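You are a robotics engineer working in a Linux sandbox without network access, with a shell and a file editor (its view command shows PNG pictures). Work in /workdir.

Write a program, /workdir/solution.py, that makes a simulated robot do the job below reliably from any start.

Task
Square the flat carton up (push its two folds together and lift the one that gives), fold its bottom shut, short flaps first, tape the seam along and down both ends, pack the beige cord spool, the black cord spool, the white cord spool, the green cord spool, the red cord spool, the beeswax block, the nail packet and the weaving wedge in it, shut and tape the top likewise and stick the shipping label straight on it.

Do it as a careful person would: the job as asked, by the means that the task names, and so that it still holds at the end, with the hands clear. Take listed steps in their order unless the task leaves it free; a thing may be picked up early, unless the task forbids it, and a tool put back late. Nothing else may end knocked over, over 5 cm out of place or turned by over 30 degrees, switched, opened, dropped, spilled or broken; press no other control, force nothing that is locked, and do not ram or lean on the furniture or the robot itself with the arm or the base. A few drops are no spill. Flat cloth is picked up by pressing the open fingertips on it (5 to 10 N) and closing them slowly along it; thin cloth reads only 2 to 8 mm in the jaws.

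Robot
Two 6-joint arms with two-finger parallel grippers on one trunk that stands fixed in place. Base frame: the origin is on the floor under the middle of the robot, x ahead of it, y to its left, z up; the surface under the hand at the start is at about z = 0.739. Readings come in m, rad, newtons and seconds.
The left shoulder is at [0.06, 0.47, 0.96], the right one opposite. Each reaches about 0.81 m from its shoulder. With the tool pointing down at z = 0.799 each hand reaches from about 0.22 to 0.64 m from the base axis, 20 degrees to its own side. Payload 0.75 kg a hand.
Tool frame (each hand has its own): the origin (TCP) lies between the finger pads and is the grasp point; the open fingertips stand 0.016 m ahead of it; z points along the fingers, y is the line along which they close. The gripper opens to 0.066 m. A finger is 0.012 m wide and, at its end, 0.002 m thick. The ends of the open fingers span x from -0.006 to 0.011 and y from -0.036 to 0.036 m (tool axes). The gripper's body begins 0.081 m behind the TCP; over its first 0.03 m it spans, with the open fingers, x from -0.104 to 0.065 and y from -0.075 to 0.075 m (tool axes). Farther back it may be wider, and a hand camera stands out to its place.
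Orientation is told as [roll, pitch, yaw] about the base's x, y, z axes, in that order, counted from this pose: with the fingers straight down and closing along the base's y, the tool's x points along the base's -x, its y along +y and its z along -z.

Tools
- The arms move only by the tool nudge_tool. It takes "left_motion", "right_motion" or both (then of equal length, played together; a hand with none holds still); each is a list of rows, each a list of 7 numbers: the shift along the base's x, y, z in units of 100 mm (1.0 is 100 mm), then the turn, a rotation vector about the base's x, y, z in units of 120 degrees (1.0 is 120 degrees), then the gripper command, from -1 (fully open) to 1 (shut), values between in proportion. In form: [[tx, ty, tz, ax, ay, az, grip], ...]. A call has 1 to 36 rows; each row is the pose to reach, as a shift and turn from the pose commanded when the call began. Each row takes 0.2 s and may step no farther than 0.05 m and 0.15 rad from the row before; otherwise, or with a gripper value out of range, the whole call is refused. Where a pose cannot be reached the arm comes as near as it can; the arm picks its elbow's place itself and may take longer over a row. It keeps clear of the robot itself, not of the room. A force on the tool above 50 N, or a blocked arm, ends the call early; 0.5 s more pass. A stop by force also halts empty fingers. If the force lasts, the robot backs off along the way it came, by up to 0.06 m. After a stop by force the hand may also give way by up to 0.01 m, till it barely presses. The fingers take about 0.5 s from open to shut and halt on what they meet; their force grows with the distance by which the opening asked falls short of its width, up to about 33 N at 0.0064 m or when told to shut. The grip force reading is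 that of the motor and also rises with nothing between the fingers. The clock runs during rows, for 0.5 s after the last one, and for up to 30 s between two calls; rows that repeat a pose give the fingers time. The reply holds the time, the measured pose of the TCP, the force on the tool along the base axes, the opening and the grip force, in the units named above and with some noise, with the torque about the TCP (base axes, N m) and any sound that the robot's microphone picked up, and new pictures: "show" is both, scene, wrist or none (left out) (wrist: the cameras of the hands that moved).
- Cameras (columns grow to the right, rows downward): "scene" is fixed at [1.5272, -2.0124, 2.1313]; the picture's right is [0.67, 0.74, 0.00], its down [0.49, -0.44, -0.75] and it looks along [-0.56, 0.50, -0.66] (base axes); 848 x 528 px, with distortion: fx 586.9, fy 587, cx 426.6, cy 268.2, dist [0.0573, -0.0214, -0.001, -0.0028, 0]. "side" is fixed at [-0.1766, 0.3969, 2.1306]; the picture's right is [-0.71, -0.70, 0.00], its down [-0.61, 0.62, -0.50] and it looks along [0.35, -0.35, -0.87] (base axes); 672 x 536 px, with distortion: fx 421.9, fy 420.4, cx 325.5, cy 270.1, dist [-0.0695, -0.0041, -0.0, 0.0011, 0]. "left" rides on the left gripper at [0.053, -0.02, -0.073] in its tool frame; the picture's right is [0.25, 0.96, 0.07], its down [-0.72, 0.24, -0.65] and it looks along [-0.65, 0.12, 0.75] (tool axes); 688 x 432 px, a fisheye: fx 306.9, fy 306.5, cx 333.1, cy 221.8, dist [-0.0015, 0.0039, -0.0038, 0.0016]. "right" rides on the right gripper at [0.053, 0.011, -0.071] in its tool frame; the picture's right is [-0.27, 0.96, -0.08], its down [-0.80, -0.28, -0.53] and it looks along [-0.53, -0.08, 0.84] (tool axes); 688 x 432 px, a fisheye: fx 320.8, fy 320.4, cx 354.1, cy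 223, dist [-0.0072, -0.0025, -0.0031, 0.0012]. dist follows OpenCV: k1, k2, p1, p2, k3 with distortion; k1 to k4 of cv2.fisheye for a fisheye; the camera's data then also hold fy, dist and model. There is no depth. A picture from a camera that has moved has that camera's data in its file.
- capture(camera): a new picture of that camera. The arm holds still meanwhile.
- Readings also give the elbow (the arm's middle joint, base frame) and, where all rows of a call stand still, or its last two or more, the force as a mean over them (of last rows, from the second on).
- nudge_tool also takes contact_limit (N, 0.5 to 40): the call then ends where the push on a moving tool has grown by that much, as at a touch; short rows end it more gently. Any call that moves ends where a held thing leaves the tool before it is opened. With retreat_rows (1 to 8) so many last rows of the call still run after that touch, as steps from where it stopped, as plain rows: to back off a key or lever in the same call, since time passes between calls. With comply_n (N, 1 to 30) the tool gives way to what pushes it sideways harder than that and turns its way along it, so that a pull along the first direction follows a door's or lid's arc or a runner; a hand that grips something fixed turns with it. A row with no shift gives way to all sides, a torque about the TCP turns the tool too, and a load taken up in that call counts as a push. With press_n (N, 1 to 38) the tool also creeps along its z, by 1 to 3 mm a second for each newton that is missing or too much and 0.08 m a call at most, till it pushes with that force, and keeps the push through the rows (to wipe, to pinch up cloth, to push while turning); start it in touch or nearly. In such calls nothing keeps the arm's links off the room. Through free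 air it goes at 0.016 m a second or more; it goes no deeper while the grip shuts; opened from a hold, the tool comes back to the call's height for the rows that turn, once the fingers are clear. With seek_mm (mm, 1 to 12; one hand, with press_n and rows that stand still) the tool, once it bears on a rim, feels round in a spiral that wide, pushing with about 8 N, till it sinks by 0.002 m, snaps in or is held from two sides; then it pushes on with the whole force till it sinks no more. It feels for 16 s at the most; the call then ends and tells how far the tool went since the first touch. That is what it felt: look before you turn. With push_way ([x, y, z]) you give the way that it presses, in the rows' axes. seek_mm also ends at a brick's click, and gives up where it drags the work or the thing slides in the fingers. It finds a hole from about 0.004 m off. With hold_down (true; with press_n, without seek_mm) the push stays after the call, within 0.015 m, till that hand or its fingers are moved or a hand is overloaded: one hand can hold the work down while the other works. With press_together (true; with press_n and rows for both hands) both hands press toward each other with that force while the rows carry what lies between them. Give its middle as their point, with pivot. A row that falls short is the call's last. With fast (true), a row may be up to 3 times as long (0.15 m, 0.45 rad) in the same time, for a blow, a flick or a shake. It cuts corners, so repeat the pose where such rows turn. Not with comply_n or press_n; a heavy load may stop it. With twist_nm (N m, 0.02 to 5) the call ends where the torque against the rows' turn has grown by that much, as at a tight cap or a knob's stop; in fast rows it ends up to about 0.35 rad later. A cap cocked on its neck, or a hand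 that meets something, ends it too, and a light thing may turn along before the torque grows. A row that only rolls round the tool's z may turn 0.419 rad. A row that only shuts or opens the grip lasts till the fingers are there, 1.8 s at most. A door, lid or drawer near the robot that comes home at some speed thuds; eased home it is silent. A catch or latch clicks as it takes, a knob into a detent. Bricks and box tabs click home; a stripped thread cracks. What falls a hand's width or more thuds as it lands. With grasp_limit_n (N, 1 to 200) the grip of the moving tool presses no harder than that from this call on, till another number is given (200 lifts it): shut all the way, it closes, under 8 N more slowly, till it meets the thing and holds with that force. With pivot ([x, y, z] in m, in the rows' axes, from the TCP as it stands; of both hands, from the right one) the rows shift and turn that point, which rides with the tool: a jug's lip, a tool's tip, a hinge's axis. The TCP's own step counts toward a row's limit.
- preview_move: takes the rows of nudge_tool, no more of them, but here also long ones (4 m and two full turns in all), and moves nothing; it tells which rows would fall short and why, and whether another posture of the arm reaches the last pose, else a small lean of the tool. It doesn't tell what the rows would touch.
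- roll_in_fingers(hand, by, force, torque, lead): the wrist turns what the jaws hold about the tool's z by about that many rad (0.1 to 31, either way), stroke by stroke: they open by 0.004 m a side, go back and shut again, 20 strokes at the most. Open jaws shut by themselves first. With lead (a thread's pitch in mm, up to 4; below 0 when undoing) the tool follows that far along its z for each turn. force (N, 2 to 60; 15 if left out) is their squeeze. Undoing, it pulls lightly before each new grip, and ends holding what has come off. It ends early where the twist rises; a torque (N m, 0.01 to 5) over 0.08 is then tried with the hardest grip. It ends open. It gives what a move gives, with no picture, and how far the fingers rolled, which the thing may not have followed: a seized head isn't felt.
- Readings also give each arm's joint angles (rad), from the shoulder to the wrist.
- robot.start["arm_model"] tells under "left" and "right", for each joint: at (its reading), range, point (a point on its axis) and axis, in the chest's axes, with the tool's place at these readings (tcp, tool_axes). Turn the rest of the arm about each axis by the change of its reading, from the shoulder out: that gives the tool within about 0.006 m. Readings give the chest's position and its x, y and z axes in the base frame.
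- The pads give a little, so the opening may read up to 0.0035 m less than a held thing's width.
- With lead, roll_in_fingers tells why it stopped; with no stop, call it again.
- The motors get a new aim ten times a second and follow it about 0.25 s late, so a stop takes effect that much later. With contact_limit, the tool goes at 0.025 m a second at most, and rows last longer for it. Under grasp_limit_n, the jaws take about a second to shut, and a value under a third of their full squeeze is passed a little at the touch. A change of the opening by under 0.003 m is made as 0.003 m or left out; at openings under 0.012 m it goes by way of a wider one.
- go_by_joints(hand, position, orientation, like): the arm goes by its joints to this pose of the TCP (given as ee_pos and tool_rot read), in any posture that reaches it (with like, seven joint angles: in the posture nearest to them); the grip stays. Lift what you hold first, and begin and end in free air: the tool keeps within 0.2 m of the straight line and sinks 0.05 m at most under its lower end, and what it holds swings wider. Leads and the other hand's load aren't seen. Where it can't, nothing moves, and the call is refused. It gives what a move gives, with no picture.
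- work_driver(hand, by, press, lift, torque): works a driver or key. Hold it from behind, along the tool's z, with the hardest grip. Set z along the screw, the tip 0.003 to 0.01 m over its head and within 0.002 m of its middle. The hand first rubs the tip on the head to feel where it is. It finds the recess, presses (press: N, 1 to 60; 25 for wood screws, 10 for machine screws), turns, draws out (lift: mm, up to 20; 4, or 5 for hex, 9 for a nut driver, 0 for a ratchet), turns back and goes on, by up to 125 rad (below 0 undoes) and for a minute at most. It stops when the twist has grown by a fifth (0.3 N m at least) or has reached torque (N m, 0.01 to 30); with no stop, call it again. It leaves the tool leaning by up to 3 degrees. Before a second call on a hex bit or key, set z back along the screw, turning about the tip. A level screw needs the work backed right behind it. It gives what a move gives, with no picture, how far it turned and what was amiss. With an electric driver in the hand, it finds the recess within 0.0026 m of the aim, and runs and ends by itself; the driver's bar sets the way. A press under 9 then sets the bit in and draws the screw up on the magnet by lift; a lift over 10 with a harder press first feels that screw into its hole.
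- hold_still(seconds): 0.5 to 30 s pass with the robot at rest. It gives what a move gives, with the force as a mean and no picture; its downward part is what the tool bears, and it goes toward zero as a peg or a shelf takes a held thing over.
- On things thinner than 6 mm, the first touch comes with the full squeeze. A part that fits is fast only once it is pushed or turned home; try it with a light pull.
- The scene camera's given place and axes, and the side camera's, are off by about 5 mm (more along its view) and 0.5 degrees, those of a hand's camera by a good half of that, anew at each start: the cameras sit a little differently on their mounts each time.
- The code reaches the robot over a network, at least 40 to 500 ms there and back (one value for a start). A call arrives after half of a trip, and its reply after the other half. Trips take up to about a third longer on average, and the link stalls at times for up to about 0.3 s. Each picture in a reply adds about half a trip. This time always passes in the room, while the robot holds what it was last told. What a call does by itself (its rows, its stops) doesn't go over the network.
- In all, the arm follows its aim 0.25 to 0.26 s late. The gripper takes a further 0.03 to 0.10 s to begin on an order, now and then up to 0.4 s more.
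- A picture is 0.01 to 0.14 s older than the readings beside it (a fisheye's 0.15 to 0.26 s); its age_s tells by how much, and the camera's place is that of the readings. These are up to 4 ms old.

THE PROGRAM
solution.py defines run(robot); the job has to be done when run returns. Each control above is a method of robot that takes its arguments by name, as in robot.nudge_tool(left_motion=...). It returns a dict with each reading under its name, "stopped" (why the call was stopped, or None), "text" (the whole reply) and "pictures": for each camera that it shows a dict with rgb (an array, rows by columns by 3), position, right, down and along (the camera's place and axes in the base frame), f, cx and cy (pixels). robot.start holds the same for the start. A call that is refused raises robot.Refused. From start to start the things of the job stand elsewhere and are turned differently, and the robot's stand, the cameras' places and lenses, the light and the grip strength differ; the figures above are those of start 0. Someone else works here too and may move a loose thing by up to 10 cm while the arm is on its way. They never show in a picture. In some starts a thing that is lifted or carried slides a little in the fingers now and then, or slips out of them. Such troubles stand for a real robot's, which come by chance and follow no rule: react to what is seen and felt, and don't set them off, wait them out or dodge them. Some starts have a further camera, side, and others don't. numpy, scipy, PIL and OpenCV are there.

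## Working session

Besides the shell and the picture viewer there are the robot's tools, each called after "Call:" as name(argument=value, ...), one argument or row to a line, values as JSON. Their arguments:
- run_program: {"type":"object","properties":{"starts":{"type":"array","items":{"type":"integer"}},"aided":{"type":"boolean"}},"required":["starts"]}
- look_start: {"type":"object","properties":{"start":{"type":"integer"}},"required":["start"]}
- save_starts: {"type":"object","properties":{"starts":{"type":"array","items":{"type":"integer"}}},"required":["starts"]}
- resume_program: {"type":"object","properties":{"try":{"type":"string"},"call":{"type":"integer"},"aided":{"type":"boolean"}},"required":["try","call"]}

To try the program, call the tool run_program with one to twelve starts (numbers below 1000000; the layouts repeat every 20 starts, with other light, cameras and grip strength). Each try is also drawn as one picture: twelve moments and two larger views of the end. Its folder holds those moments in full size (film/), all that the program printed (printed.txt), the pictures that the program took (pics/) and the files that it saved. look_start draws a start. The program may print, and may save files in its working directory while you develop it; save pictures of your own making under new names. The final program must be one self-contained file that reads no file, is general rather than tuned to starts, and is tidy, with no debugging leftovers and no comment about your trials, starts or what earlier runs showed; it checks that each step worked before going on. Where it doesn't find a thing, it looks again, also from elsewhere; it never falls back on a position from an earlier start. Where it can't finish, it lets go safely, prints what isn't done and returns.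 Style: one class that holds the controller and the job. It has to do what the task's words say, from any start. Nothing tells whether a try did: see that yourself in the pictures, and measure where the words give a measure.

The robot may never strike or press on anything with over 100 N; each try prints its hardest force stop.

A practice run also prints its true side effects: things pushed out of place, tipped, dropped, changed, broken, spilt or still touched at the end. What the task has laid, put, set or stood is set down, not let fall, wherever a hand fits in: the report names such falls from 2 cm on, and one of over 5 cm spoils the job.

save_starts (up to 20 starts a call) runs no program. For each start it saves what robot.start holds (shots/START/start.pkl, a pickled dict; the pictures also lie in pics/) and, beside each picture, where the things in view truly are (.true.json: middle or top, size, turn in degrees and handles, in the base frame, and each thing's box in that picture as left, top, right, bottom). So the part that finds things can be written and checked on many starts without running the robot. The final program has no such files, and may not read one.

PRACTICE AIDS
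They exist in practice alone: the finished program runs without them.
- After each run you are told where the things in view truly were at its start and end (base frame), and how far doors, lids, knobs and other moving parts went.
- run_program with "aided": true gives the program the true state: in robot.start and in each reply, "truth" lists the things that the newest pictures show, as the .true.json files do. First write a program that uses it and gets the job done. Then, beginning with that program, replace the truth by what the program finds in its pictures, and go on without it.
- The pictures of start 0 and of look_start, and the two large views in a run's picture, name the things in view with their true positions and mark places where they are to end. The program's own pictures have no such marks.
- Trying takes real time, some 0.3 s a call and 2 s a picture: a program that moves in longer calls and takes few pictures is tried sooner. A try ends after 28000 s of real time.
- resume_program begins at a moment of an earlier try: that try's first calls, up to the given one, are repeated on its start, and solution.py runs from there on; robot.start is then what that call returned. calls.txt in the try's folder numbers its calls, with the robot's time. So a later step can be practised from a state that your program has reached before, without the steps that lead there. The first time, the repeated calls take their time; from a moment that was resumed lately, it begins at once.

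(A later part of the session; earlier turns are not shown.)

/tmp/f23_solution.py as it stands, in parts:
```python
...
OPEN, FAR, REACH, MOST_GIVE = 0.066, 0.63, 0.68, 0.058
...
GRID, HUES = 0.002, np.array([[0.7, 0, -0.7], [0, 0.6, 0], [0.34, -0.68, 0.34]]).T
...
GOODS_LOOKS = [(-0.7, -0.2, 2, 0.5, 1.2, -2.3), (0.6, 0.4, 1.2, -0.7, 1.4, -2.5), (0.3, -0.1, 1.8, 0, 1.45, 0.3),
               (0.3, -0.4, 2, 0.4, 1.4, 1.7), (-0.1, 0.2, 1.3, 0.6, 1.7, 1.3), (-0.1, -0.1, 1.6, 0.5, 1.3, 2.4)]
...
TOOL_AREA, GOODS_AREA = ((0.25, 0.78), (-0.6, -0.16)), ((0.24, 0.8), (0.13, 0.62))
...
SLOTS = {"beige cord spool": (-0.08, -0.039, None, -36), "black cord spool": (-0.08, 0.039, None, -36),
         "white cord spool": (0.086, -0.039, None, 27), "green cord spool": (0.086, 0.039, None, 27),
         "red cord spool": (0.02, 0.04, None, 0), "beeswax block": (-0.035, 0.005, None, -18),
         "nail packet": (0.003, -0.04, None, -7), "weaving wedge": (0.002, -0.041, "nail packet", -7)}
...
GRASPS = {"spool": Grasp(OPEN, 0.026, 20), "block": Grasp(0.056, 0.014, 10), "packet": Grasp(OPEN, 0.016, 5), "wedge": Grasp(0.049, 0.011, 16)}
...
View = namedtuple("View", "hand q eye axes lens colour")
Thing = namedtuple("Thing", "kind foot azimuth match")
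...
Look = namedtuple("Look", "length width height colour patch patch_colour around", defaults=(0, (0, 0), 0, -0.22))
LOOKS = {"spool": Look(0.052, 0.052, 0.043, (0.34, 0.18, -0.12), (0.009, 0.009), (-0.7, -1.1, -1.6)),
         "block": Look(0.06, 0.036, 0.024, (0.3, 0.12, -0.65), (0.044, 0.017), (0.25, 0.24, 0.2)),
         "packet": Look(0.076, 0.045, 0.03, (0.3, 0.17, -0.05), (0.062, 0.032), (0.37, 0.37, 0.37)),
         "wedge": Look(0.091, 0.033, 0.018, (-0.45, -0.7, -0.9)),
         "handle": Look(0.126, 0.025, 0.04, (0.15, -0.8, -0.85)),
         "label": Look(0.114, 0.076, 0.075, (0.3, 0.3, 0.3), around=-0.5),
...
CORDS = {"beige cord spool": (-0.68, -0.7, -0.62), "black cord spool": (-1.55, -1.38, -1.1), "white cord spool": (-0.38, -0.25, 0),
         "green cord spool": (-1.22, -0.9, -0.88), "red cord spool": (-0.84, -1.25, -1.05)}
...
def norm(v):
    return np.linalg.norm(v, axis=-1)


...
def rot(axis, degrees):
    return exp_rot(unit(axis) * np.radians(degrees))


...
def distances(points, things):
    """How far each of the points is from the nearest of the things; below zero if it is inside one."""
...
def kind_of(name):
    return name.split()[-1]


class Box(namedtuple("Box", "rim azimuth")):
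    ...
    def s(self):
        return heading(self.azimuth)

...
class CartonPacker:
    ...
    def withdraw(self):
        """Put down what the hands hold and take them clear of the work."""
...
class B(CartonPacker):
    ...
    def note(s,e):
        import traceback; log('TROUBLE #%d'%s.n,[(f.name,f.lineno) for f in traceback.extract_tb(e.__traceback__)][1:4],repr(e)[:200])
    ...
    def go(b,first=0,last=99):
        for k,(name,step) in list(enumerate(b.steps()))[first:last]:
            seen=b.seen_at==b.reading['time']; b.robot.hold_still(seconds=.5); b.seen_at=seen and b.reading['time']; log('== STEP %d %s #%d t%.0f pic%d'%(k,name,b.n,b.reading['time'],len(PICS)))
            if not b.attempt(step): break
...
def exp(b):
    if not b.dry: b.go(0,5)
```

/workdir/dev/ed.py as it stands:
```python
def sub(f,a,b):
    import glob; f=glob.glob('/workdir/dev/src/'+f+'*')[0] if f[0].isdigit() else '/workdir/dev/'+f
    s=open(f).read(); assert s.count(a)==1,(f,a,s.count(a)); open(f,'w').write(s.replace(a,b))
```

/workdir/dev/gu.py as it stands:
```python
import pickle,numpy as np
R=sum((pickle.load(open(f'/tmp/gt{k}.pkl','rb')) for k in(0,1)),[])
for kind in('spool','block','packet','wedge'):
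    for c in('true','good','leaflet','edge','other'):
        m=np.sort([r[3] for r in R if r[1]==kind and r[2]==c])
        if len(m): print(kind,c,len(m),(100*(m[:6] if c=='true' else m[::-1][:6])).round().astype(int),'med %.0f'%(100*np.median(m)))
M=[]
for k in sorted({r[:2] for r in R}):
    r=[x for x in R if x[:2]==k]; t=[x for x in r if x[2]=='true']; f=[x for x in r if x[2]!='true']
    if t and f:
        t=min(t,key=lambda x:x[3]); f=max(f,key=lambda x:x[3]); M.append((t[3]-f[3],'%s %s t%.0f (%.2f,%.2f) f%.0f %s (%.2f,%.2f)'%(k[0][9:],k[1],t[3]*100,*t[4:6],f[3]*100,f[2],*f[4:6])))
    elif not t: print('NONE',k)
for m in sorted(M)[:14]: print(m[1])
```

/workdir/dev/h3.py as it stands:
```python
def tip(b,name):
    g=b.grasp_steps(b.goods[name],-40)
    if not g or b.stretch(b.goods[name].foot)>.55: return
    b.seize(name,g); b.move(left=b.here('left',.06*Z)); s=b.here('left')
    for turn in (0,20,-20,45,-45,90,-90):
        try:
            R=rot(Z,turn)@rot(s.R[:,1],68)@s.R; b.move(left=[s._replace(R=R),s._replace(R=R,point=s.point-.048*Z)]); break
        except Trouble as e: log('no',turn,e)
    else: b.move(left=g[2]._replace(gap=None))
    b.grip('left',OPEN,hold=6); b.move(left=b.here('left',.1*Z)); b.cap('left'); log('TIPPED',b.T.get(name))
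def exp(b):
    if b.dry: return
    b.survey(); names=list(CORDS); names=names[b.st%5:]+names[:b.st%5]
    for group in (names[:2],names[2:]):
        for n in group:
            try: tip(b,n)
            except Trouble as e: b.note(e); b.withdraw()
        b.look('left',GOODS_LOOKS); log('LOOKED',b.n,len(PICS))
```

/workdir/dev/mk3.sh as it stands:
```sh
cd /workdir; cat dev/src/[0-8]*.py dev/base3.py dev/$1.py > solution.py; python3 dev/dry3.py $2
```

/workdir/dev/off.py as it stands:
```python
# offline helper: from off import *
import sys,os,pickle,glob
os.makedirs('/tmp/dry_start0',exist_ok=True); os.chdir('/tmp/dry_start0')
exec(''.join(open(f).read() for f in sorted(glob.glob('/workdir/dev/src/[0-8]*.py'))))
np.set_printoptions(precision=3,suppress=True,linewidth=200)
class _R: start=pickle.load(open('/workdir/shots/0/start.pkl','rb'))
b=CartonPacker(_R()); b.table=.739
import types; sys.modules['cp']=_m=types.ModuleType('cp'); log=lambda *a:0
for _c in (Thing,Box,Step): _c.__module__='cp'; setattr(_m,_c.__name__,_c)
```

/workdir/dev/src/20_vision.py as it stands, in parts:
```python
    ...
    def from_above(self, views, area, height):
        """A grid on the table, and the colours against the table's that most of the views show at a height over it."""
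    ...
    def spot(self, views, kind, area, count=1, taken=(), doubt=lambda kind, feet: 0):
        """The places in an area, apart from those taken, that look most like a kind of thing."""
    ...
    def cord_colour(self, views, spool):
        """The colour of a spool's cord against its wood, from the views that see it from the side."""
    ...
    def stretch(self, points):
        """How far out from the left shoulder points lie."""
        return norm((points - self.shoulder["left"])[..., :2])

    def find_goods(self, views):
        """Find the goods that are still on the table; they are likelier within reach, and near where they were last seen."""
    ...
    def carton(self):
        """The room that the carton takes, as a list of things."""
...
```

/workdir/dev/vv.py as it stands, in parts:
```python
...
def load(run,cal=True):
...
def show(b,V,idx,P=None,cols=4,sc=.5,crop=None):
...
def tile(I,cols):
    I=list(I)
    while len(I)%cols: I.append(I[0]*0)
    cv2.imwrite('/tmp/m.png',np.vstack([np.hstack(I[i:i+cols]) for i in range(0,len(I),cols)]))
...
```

View /tmp/m.png

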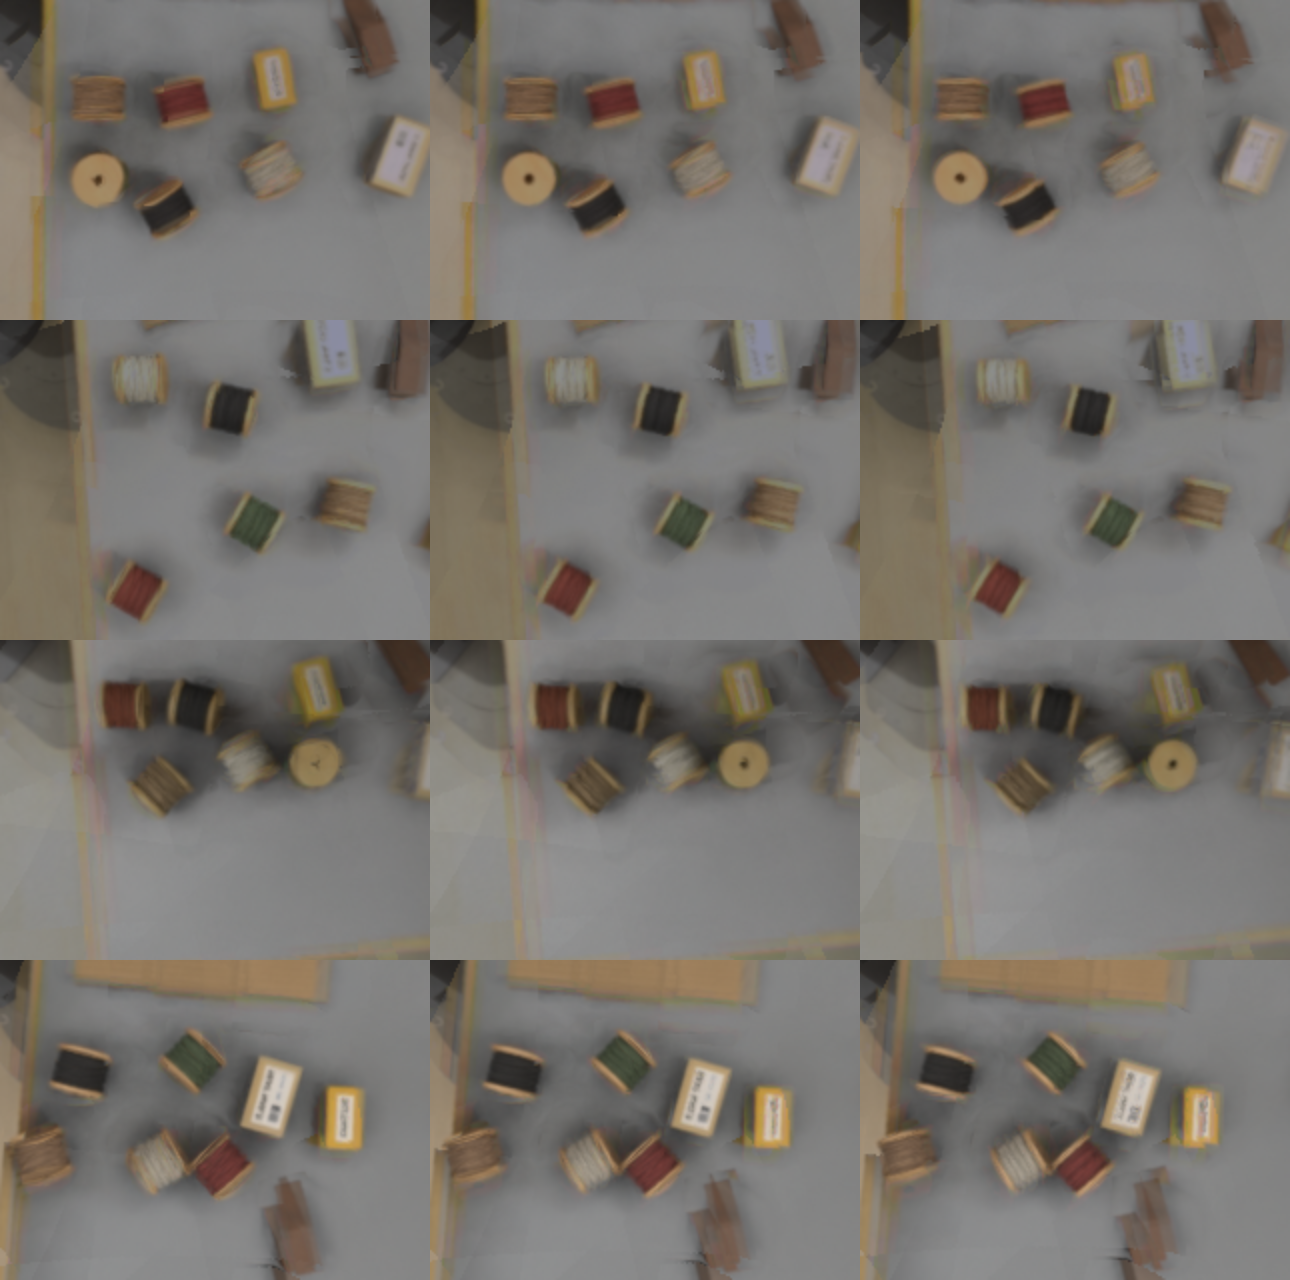

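```bash
cd /workdir && cat > /tmp/a.py <<'E'
import sys; sys.path.insert(0,'/workdir/dev')
from vv import *
C={}; W=[]; A=[]
for st in (131,124,128,122):
    b,V,T=load(f'105_start{st}'); g,p=b.from_above(V[-6:],GOODS_AREA,.04); p=p@np.linalg.inv(HUES)
    for n in CORDS:
        t=T[n]
        if t['tilt']<45: continue
        l=np.abs((g-t['centre'])@rot(Z,t['yaw']))
        C.setdefault(n,[]).append(p[(l[...,0]<.018)&(l[...,1]<.012)].mean(0)); 
        w=p[(l[...,0]<.018)&(abs(l[...,1]-t['size'][2]/2+.002)<.004)]; w=w[np.argsort(w[:,2]-2*w[:,0])[:len(w)//2]]; W.append(w.mean(0)); A.append(p[(l[...,:2].max(-1)>.03)&(l[...,:2].max(-1)<.036)].mean(0))
    print(t['size'])
for n in C: print(n,np.mean(C[n],0),np.std(C[n],0))
print(np.mean(W,0),np.mean(A,0))
E
python3 /tmp/a.py; python3 dev/gu.py 2>/dev/null | head -5
```

```text
[0.052, 0.052, 0.039]
[0.048, 0.048, 0.045]
[0.048, 0.048, 0.044]
[0.052, 0.052, 0.044]
beige cord spool [-0.166 -0.374 -0.639] [0.064 0.047 0.067]
black cord spool [-1.044 -1.088 -1.129] [0.117 0.11  0.114]
white cord spool [ 0.041 -0.011 -0.113] [0.04  0.04  0.056]
red cord spool [-0.309 -0.892 -1.037] [0.065 0.043 0.118]
green cord spool [-0.652 -0.555 -0.816] [0.014 0.006 0.006]
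[ 0.04  -0.139 -0.421] [-0.222 -0.25  -0.281]
spool true 200 [53 53 58 59 61 62] med 86
spool good 66 [48 47 45 45 44 44] med 39
spool leaflet 1 [27] med 27
spool edge 15 [39 38 38 37 37 37] med 36
spool other 2 [68 30] med 49
```

```bash
cd /workdir && cat > /tmp/a.py <<'E'
import sys; sys.path.insert(0,'/workdir/dev')
from uu import *
for st in (131,124,128,122):
    b,V,T=load(f'105_start{st}'); S=pickle.load(open(f'/workdir/runs/105_start{st}/state.pkl','rb')); s=S[max(S)]
    for i in range(27,len(V)-5):
        if all(v is not None and v.hand=='left' and np.abs(v.q-q).max()<.25 for v,q in zip(V[i:i+6],GOODS_LOOKS)):
            T={}
            for k in range(i,i+6): T.update(b.TT[k])
            pickle.dump(dict(S=dict(offset=b.offset,mount=b.mount,table=b.table,flat=s['flat'],packed=[],box=None),V=[tuple(v) for v in V[i:i+6]],T=T),open(f'/tmp/gs/105_start{st}_{i:03d}.pkl','wb'))
E
python3 /tmp/a.py; python3 - <<'E'
import sys; sys.path.insert(0,'/workdir/dev')
from ed import sub
sub('00','''(-0.84, -1.25, -1.05)}
''','''(-0.84, -1.25, -1.05)}

# A spool on its side shows its cord from above, so it is a kind of its own; it is taken by its two ends.
LOOKS.update({name: Look(0.051, 0.046, 0.041, (0.1, -0.08, -0.38), (0.051, 0.034), cord) for name, cord in zip(CORDS, (
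    (-0.17, -0.37, -0.64), (-1.04, -1.09, -1.13), (0.04, 0, -0.11), (-0.65, -0.56, -0.82), (-0.31, -0.89, -1.04)))})
GRASPS.update(dict.fromkeys(CORDS, GRASPS["spool"]))
''')
E
cat > dev/gv.py <<'E'
# true/false match stats incl. lying spools
import sys; sys.path.insert(0,'/workdir/dev')
from off import *
R={}
for f in sorted(glob.glob('/tmp/gs/*.pkl'))[-int(sys.argv[1]):]:
    d=pickle.load(open(f,'rb')); b.__dict__.update(d['S']); vs=[View(*v) for v in d['V']]; T=d['T']
    names=[n for n in SLOTS if n not in b.packed and n in T]; K={n:n if n in CORDS and 45<T[n]['tilt']<135 else kind_of(n) for n in names}
    for kind in GRASPS:
        for t in b.spot(vs,kind,GOODS_AREA,list(K.values()).count(kind)+3,b.carton()):
            m=min(names,key=lambda k:norm(T[k]['centre'][:2]-t.foot[:2])); e=norm(T[m]['centre'][:2]-t.foot[:2]); da=(t.azimuth-T[m]['yaw']+90)%180-90
            c='true' if e<.02 and K[m]==kind else ('lying' if K[m] in CORDS else K[m]) if e<.05 else 'other'
            R.setdefault((kind,c),[]).append((round(t.match*100),round(e*1000),round(da)))
for kind in GRASPS:
    t=sorted(R.get((kind,'true'),[])); print(kind[:6],'TRUE',t if kind in CORDS else [x[0] for x in t[:5]],'\n    ',{c:[x[0] for x in sorted(v)[::-1][:3]] for (k,c),v in R.items() if k==kind and c!='true'})
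E
time python3 dev/gv.py 14
```

```text
spool TRUE [71, 73, 73, 74, 76] 
     {'block': [44, 42, 41], 'packet': [40, 38, 38], 'other': [37, 35, 34], 'wedge': [32, 31, 29], 'lying': [58, 46, 45]}
block TRUE [39, 42, 77, 80, 80] 
     {'spool': [52, 52, 52], 'other': [50, 49, 47], 'lying': [52, 38], 'packet': [42, 42, 38]}
packet TRUE [57, 62, 68, 68, 72] 
     {'other': [57, 55, 53], 'spool': [51, 50, 49], 'block': [42], 'lying': [38]}
wedge TRUE [65, 66, 67, 67, 67] 
     {'wedge': [60], 'other': [64, 63, 61], 'packet': [53, 45], 'lying': [52, 47, 47], 'block': [56, 55]}
beige  TRUE [(60, 12, 6), (73, 2, -6), (79, 6, 2), (80, 6, 2), (89, 9, 0)] 
     {'spool': [68, 63, 59], 'wedge': [58, 58, 58], 'other': [56, 45, 45], 'lying': [79, 73, 72], 'block': [54]}
black  TRUE [(69, 10, -5), (74, 4, -5), (78, 8, -7), (90, 8, 2), (91, 12, 1)] 
     {'other': [65, 65, 65], 'spool': [55], 'packet': [62, 61, 60], 'lying': [78, 74, 72], 'block': [50]}
white  TRUE [(52, 6, 1), (60, 5, 5), (66, 7, -3), (66, 8, -3), (67, 8, -3)] 
     {'spool': [67, 63, 63], 'packet': [65, 64, 58], 'block': [59, 58, 46], 'other': [45, 38], 'lying': [50, 39]}
green  TRUE [(83, 4, 1), (87, 7, -3), (88, 7, -3)] 
     {'other': [52, 52, 52], 'spool': [46, 45], 'packet': [52, 47, 47], 'block': [48, 45, 44], 'wedge': [46, 45], 'lying': [80, 75, 71]}
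red co TRUE [(76, 3, -2), (77, 3, -2), (81, 8, 1), (90, 6, 0), (90, 6, 0), (92, 7, -2)] 
     {'wedge': [72, 71, 70], 'other': [63, 62, 62], 'lying': [78, 78, 78]}
real	3m12.142s
user	3m12.856s
sys	0m1.937s
```

```bash
cd /workdir && python3 - <<'E'
import sys; sys.path.insert(0,'/workdir/dev')
from ed import sub
sub('20','''        cords = [name for name in names if name in CORDS]
        if cords:
            spools = self.spot(views, "spool", GOODS_AREA, len(cords), self.carton(), doubt)
            misfit = [norm((self.cord_colour(views, spool) - [CORDS[name] for name in cords]) @ HUES * [1, 0.4, 2]) ** 2 for spool in spools]
            goods = {cords[k]: spool for spool, k in zip(spools, linear_sum_assignment(misfit)[1])}
        for name in names[len(cords):]:
            goods[name], = self.spot(views, kind_of(name), GOODS_AREA, 1, [*self.carton(), *goods.values()], doubt)
        self.goods, self.goods_in_doubt = goods, False
''','''        cords = [name for name in names if name in CORDS]
        spools = [spool for spool in self.spot(views, "spool", GOODS_AREA, len(cords), self.carton(), doubt) if spool.match > 0.62]
        for name in names[len(cords):]:
            goods[name] = likeliest(kind_of(name))
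        while len(spools) < len(cords):
            spools.append(likeliest("spool", *(CORDS if self.goods else ())))
        if cords:
            misfit = [norm((self.cord_colour(views, spool) - [CORDS[name] for name in cords]) @ HUES * [1, 0.4, 2]) ** 2
                      * (spool.kind == "spool") for spool in spools]
            goods.update({cords[k]: spool for spool, k in zip(spools, linear_sum_assignment(misfit)[1])})
        self.goods, self.goods_in_doubt = goods, False
''')
sub('20','''            before = [self.goods[name] for name in names if name in self.goods and kind_of(name) == kind]
            return 0.1 * (self.stretch(feet) > REACH) + 0.15 * bool(before) * (distances(feet, before) > 0.1)
''','''            before = [self.goods[name] for name in names if name in self.goods and kind_of(name) == kind_of(kind)]
            return 0.1 * (self.stretch(feet) > REACH) + 0.15 * bool(before) * (distances(feet, before) > 0.1) + 0.04 * (kind in CORDS)

        def likeliest(*kinds):
            taken = [*self.carton(), *spools, *goods.values()]
            return max((self.spot(views, kind, GOODS_AREA, 1, taken, doubt)[0] for kind in kinds), key=lambda thing: thing.match)
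''')
E
cat > dev/gx.py <<'E'
# find_goods on all of /tmp/gs (with the true places as the former ones, or none with arg 'fresh'); prints the misses
import sys; sys.path.insert(0,'/workdir/dev')
from off import *
n=0
for f in sorted(glob.glob('/tmp/gs/*.pkl'))[int(sys.argv[1])::2]:
    d=pickle.load(open(f,'rb')); b.__dict__.update(d['S']); vs=[View(*v) for v in d['V']]; T=d['T']
    names=[n for n in SLOTS if n not in b.packed]
    if any(k not in T for k in names): continue
    K={n:n if n in CORDS and 45<T[n]['tilt']<135 else kind_of(n) for n in names}
    b.goods={k:Thing(kind_of(k),np.r_[T[k]['centre'][:2],b.table],T[k]['yaw'],1) for k in names} if b.box or '105_' in f else {}
    b.find_goods(vs); n+=1
    for k,t in b.goods.items():
        m=min(names,key=lambda k:norm(T[k]['centre'][:2]-t.foot[:2])); e=norm(T[m]['centre'][:2]-t.foot[:2])
        if e>.016 or K[m]!=t.kind or t.match<.55 or (m!=k and t.kind=='spool'): print(f[8:-4],k[:5],'as',t.kind[:5],round(t.match,2),'is',m[:5],K[m][:5],round(e*1000),t.foot[:2])
print(n,'sets')
E
time (python3 dev/gx.py 0 > /tmp/o0 2>&1 & python3 dev/gx.py 1 > /tmp/o1 2>&1; wait); cat /tmp/o0 /tmp/o1
```

```text
068_start7_020 white as spool 0.81 is white spool 16 [0.55  0.358]
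068_start7_020 red c as spool 0.76 is red c spool 16 [0.468 0.336]
068_start7_097 white as spool 0.77 is white spool 16 [0.55  0.358]
068_start7_097 red c as spool 0.7 is red c spool 16 [0.468 0.336]
068_start7_133 beesw as block 0.33 is nail  packe 196 [0.604 0.542]
069_start26_020 weavi as wedge 0.7 is weavi wedge 20 [0.602 0.256]
080_start34_020 weavi as wedge 0.57 is weavi wedge 21 [0.592 0.298]
080_start34_096 weavi as wedge 0.62 is weavi wedge 18 [0.596 0.298]
088_start46_108 weavi as wedge 0.67 is weavi wedge 20 [0.6   0.254]
088_start46_132 weavi as wedge 0.67 is weavi wedge 20 [0.6   0.254]
091_start66_020 weavi as wedge 0.6 is weavi wedge 21 [0.6   0.256]
105_start124_030 beesw as block 0.42 is beesw block 7 [0.692 0.438]
105_start124_030 beige as spool 0.86 is green spool 3 [0.478 0.426]
30 sets
068_start7_086 white as spool 0.81 is white spool 16 [0.55  0.358]
068_start7_086 red c as spool 0.73 is red c spool 16 [0.468 0.336]
068_start7_116 beesw as block 0.33 is nail  packe 197 [0.602 0.542]
068_start7_116 green as spool 0.86 is white spool 17 [0.552 0.278]
068_start7_116 red c as spool 0.76 is red c spool 16 [0.468 0.336]
068_start7_116 white as spool 0.69 is red c spool 60 [0.394 0.352]
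068_start7_144 beesw as block 0.33 is nail  packe 235 [0.536 0.552]
069_start26_075 weavi as wedge 0.71 is weavi wedge 17 [0.604 0.254]
080_start34_073 weavi as wedge 0.58 is weavi wedge 19 [0.594 0.298]
088_start46_020 weavi as wedge 0.67 is weavi wedge 21 [0.6   0.256]
088_start46_119 weavi as wedge 0.66 is weavi wedge 20 [0.6   0.254]
088_start47_020 nail  as packe 0.83 is nail  packe 17 [0.68  0.346]
088_start47_020 white as spool 0.91 is white spool 18 [0.552 0.358]
088_start47_020 red c as spool 0.89 is red c spool 18 [0.47  0.336]
088_start47_020 beige as spool 0.85 is beige spool 18 [0.396 0.354]
088_start47_020 green as spool 0.8 is green spool 17 [0.35 0.3 ]
105_start124_042 beesw as block 0.39 is beesw block 7 [0.692 0.438]
105_start128_041 red c as black 0.56 is beige beige 46 [0.426 0.35 ]
30 sets
real	5m39.740s
user	9m38.681s
sys	0m2.946s
```

```bash
cd /workdir && cat > /tmp/a.py <<'E'
import sys; sys.path.insert(0,'/workdir/dev')
from vv import *
b,V,T=load('105_start124'); I=show(b,V,range(20,26),None,0,2.5,([.698,.434,.75],200))
for vs in (V[20:26],V[30:36]):
    g,p=b.from_above(vs,((.68,.72),(.415,.455)),.024); im=np.clip(130*np.exp(p@np.linalg.inv(HUES)),0,255).astype(np.uint8)[...,::-1]; I.append(cv2.resize(im.transpose(1,0,2),(200,200)))
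    print(b.spot(vs,'block',((.6,.8),(.35,.5))))
tile(I,4); print(T['beeswax block'])
E
python3 /tmp/a.py; cat runs/103_start124/printed.txt runs/094_start104/printed.txt; grep -h "^beeswax" runs/0[89]*/log.txt runs/10*/log.txt | sed 's/\[[^]]*\]//g' | awk '{printf "%s/%s ", $4,$5}'
```

```text
[Thing(kind='block', foot=array([0.692, 0.438, 0.731]), azimuth=-70, match=np.float32(0.4408268))]
[Thing(kind='block', foot=array([0.692, 0.438, 0.731]), azimuth=-70, match=np.float32(0.41600356))]
{'name': 'beeswax block', 'centre': [0.698, 0.434, 0.743], 'size': [0.064, 0.038, 0.024], 'yaw': 111.0, 'tilt': 0, 'foot_top_z': [0.731, 0.755]}
Trouble: the nail packet is not where it was
Trouble: the red cord spool is not where it was
Trouble: stopped in row 9 (left hand): the held thing left the tool; the commanded pose is now the measured one
0.82/ 0.79/ 0.67/ 0.84/ 0.79/ 0.76/ 0.75/ 0.76/ 0.76/ 0.76/ 0.79/ 0.81/ 0.79/ 0.83/ 0.78/ 0.87/ 0.84/ 0.69/ 0.77/ 0.86/ 0.77/ 0.83/ 0.79/ 0.83/ 0.78/ 0.83/ 0.82/ 0.82/ 0.84/0.84 0.82/0.87 0.52/0.76 0.72/0.79 0.91/0.83 0.91/0.79 0.86/0.81 0.85/0.81 0.91/0.83 0.89/0.82 0.87/0.18 0.87/0.78 0.88/0.77 0.9/0.84 0.89/0.81 
```

View /tmp/m.png

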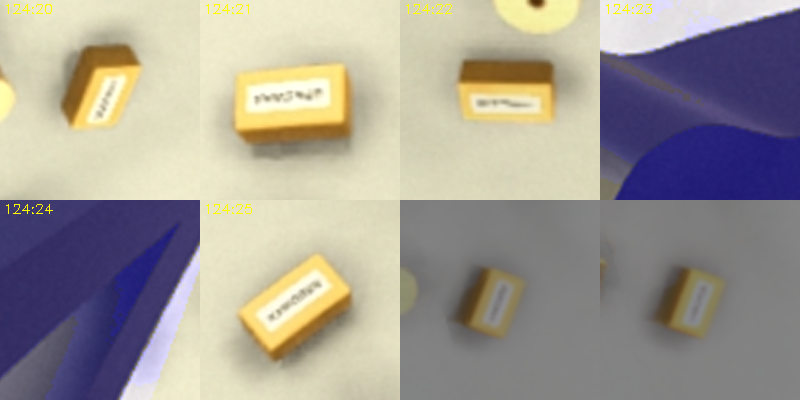

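```bash
cd /workdir && cat > dev/gy.py <<'E'
# template variants for one kind: margins true - best false
import sys; sys.path.insert(0,'/workdir/dev')
from off import *
kind=sys.argv[1]; name=[n for n in SLOTS if kind_of(n)==kind][0]; cache=f'/tmp/gy_{kind}.pkl'
if not os.path.exists(cache):
    D=[]
    for f in sorted(glob.glob('/tmp/gs/*.pkl')):
        d=pickle.load(open(f,'rb')); b.__dict__.update(d['S']); vs=[View(*v) for v in d['V']]; T=d['T']
        if name in b.packed or name not in T or ('068' in f and '_020' not in f) or ('_020' not in f and '105' not in f): continue
        sp=[t for t in b.spot(vs,'spool',GOODS_AREA,5,b.carton()) if t.match>.62]
        D.append((f[12:-4],b.from_above(vs,GOODS_AREA,LOOKS[kind].height),b.carton()+sp,T[name]))
    pickle.dump(D,open(cache,'wb'))
D=pickle.load(open(cache,'rb')); base=LOOKS[kind]
for v in sys.argv[2:]:
    LOOKS[kind]=base._replace(**eval('dict(%s)'%v)); M=[]
    for f,pic,taken,t in D:
        b.from_above=lambda *a:(pic[0],pic[1].copy()); S=b.spot(None,kind,None,3,taken)
        tr=[s for s in S if norm(s.foot[:2]-t['centre'][:2])<.025]; fa=[s for s in S if norm(s.foot[:2]-t['centre'][:2])>=.025]
        m=tr[0].match if tr else 0; M.append((round(100*(m-fa[0].match)),round(100*m),f[5:]))
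    print(v,'true min',sorted(m[1] for m in M)[:4],'margins',sorted(M)[:4])
E
(python3 dev/gy.py block '' 'colour=(.2,0,-.75),patch_colour=(.17,.16,.12),around=-.15' 'colour=(.12,-.08,-.8),patch_colour=(.12,.11,.05),around=-.12' 'colour=(.2,0,-.75),patch_colour=(.17,.13,-.05),around=(-.15,-.18,-.28)' > /tmp/o0 2>&1 & python3 dev/gy.py packet '' 'colour=(.25,.1,-.15),patch_colour=(.3,.3,.3)' 'colour=(.18,.05,-.17),patch_colour=(.25,.25,.25),around=-.25' > /tmp/o1 2>&1; wait); cat /tmp/o0 /tmp/o1
```

```text
 true min [39, 42, 56, 61] margins [(-13, 39, '124_042'), (2, 42, '124_030'), (17, 56, '44_020'), (17, 61, '45_020')]
colour=(.2,0,-.75),patch_colour=(.17,.16,.12),around=-.15 true min [38, 40, 51, 58] margins [(-12, 38, '124_042'), (0, 40, '124_030'), (11, 51, '44_020'), (13, 58, '45_020')]
colour=(.12,-.08,-.8),patch_colour=(.12,.11,.05),around=-.12 true min [0, 39, 47, 55] margins [(-49, 0, '124_042'), (-2, 39, '124_030'), (7, 47, '44_020'), (9, 55, '45_020')]
colour=(.2,0,-.75),patch_colour=(.17,.13,-.05),around=(-.15,-.18,-.28) true min [0, 40, 52, 58] margins [(-51, 0, '124_042'), (-1, 40, '124_030'), (12, 52, '44_020'), (13, 58, '45_020')]
 true min [57, 62, 62, 67] margins [(17, 77, '21_020'), (18, 57, '124_042'), (18, 79, '26_020'), (19, 74, '128_041')]
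colour=(.25,.1,-.15),patch_colour=(.3,.3,.3) true min [60, 63, 64, 71] margins [(14, 60, '124_042'), (21, 64, '124_030'), (23, 63, '52_020'), (23, 77, '21_020')]
colour=(.18,.05,-.17),patch_colour=(.25,.25,.25),around=-.25 true min [61, 63, 65, 71] margins [(16, 61, '124_042'), (16, 63, '52_020'), (20, 65, '124_030'), (21, 77, '21_020')]
```

```bash
cd /workdir && (python3 dev/gy.py block 'colour=(.1,-.15,-.9),patch_colour=(.1,.05,-.1),around=-.1,width=.04,length=.062' 'patch_colour=(.1,.1,.05),width=.04,length=.062,patch=(.044,.019)' 'colour=(.2,-.05,-.9),width=.042,length=.062,patch=(.044,.019),around=-.1' 'colour=(.2,-.05,-.9),width=.04,length=.062,patch_colour=(.25,.2,-.1),around=-.1' > /tmp/o0 2>&1 & sed 's/pic\[1\].copy()/pic[1]*W/; s/^kind=/W=np.float32([1,.5,1]); import off; off.HUES=HUES*W\nkind=/' dev/gy.py > /tmp/gy2.py; python3 /tmp/gy2.py block '' 'width=.04,length=.062,patch=(.044,.019)' 'colour=(.2,-.05,-.9),width=.04,length=.062,patch_colour=(.25,.2,-.1),around=-.1' > /tmp/o1 2>&1; wait); cat /tmp/o0; echo; cat /tmp/o1
```

```text
colour=(.1,-.15,-.9),patch_colour=(.1,.05,-.1),around=-.1,width=.04,length=.062 true min [45, 48, 55, 61] margins [(-6, 45, '124_042'), (5, 48, '124_030'), (11, 64, '34_020'), (13, 61, '45_020')]
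patch_colour=(.1,.1,.05),width=.04,length=.062,patch=(.044,.019) true min [50, 53, 66, 69] margins [(-4, 50, '124_042'), (13, 53, '124_030'), (24, 69, '45_020'), (26, 79, '23_020')]
colour=(.2,-.05,-.9),width=.042,length=.062,patch=(.044,.019),around=-.1 true min [54, 57, 65, 70] margins [(-2, 54, '124_042'), (17, 57, '124_030'), (24, 71, '34_020'), (25, 70, '45_020')]
colour=(.2,-.05,-.9),width=.04,length=.062,patch_colour=(.25,.2,-.1),around=-.1 true min [45, 48, 57, 63] margins [(-10, 45, '124_042'), (5, 48, '124_030'), (14, 63, '45_020'), (14, 67, '34_020')]

 true min [40, 43, 52, 61] margins [(-11, 40, '124_042'), (0, 43, '124_030'), (8, 52, '44_020'), (15, 61, '45_020')]
width=.04,length=.062,patch=(.044,.019) true min [55, 58, 67, 73] margins [(-2, 55, '124_042'), (14, 58, '124_030'), (23, 67, '44_020'), (26, 83, '23_020')]
colour=(.2,-.05,-.9),width=.04,length=.062,patch_colour=(.25,.2,-.1),around=-.1 true min [49, 52, 61, 69] margins [(-9, 49, '124_042'), (1, 52, '124_030'), (12, 61, '44_020'), (18, 69, '45_020')]
```

```bash
cd /workdir && (python3 dev/gy.py block 'colour=(.2,-.05,-.9),width=.042,length=.064,patch=(.048,.021),around=-.1' 'colour=(.2,0,-.8),width=.042,length=.064,patch=(.048,.021),around=-.15,patch_colour=(.15,.15,.12)' 'colour=(.2,0,-.8),width=.04,length=.064,patch=(.048,.021),around=-.15,patch_colour=(.15,.15,.12),height=.02' > /tmp/o0 2>&1 & python3 dev/gy.py block 'width=.038,length=.062,patch=(.047,.021)' 'colour=(.2,0,-.8),width=.04,length=.063,patch=(.047,.022),around=-.15,patch_colour=(.15,.15,.12)' 'colour=(.2,0,-.8),width=.04,length=.063,patch=(.047,.02),around=-.2,patch_colour=(.15,.15,.12)'  > /tmp/o1 2>&1; wait); cat /tmp/o0 /tmp/o1 | sed 's/.*true min//'
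```

```text
 [57, 60, 65, 68] margins [(4, 57, '124_042'), (19, 60, '124_030'), (20, 70, '52_020'), (22, 65, '100_020')]
 [57, 60, 64, 69] margins [(5, 57, '124_042'), (19, 60, '124_030'), (19, 69, '52_020'), (21, 64, '100_020')]
 [54, 57, 67, 68] margins [(4, 54, '124_042'), (17, 57, '124_030'), (22, 71, '52_020'), (23, 76, '23_020')]
 [50, 53, 67, 69] margins [(-1, 50, '124_042'), (15, 53, '124_030'), (26, 69, '45_020'), (28, 80, '23_020')]
 [54, 57, 67, 68] margins [(5, 54, '124_042'), (18, 57, '124_030'), (23, 71, '52_020'), (23, 76, '23_020')]
 [53, 56, 67, 69] margins [(3, 53, '124_042'), (16, 56, '124_030'), (23, 75, '52_020'), (23, 78, '23_020')]
```

```bash
cd /workdir && python3 - <<'E'
import sys; sys.path.insert(0,'/workdir/dev')
from ed import sub
sub('00','Look(0.06, 0.036, 0.024, (0.3, 0.12, -0.65), (0.044, 0.017), (0.25, 0.24, 0.2))','Look(0.063, 0.039, 0.024, (0.2, 0, -0.8), (0.047, 0.021), (0.15, 0.15, 0.12), -0.17)')
E
python3 dev/gy.py block ''; head -10 dev/h3.py > dev/f24.py; cat >> dev/f24.py <<'E'
def exp(b):
    if b.dry: return
    b.go(0,5); names=list(CORDS)
    for k in {131:(0,4),124:(1,2),122:(3,)}.get(b.st,()):
        try: tip(b,names[k])
        except Trouble as e: b.note(e); b.withdraw()
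    b.go(5)
E
sh dev/mk3.sh f24 0
```

```text
 true min [52, 55, 65, 67] margins [(3, 52, '124_042'), (15, 55, '124_030'), (23, 67, '45_020'), (24, 77, '23_020')]
dry END 0
```

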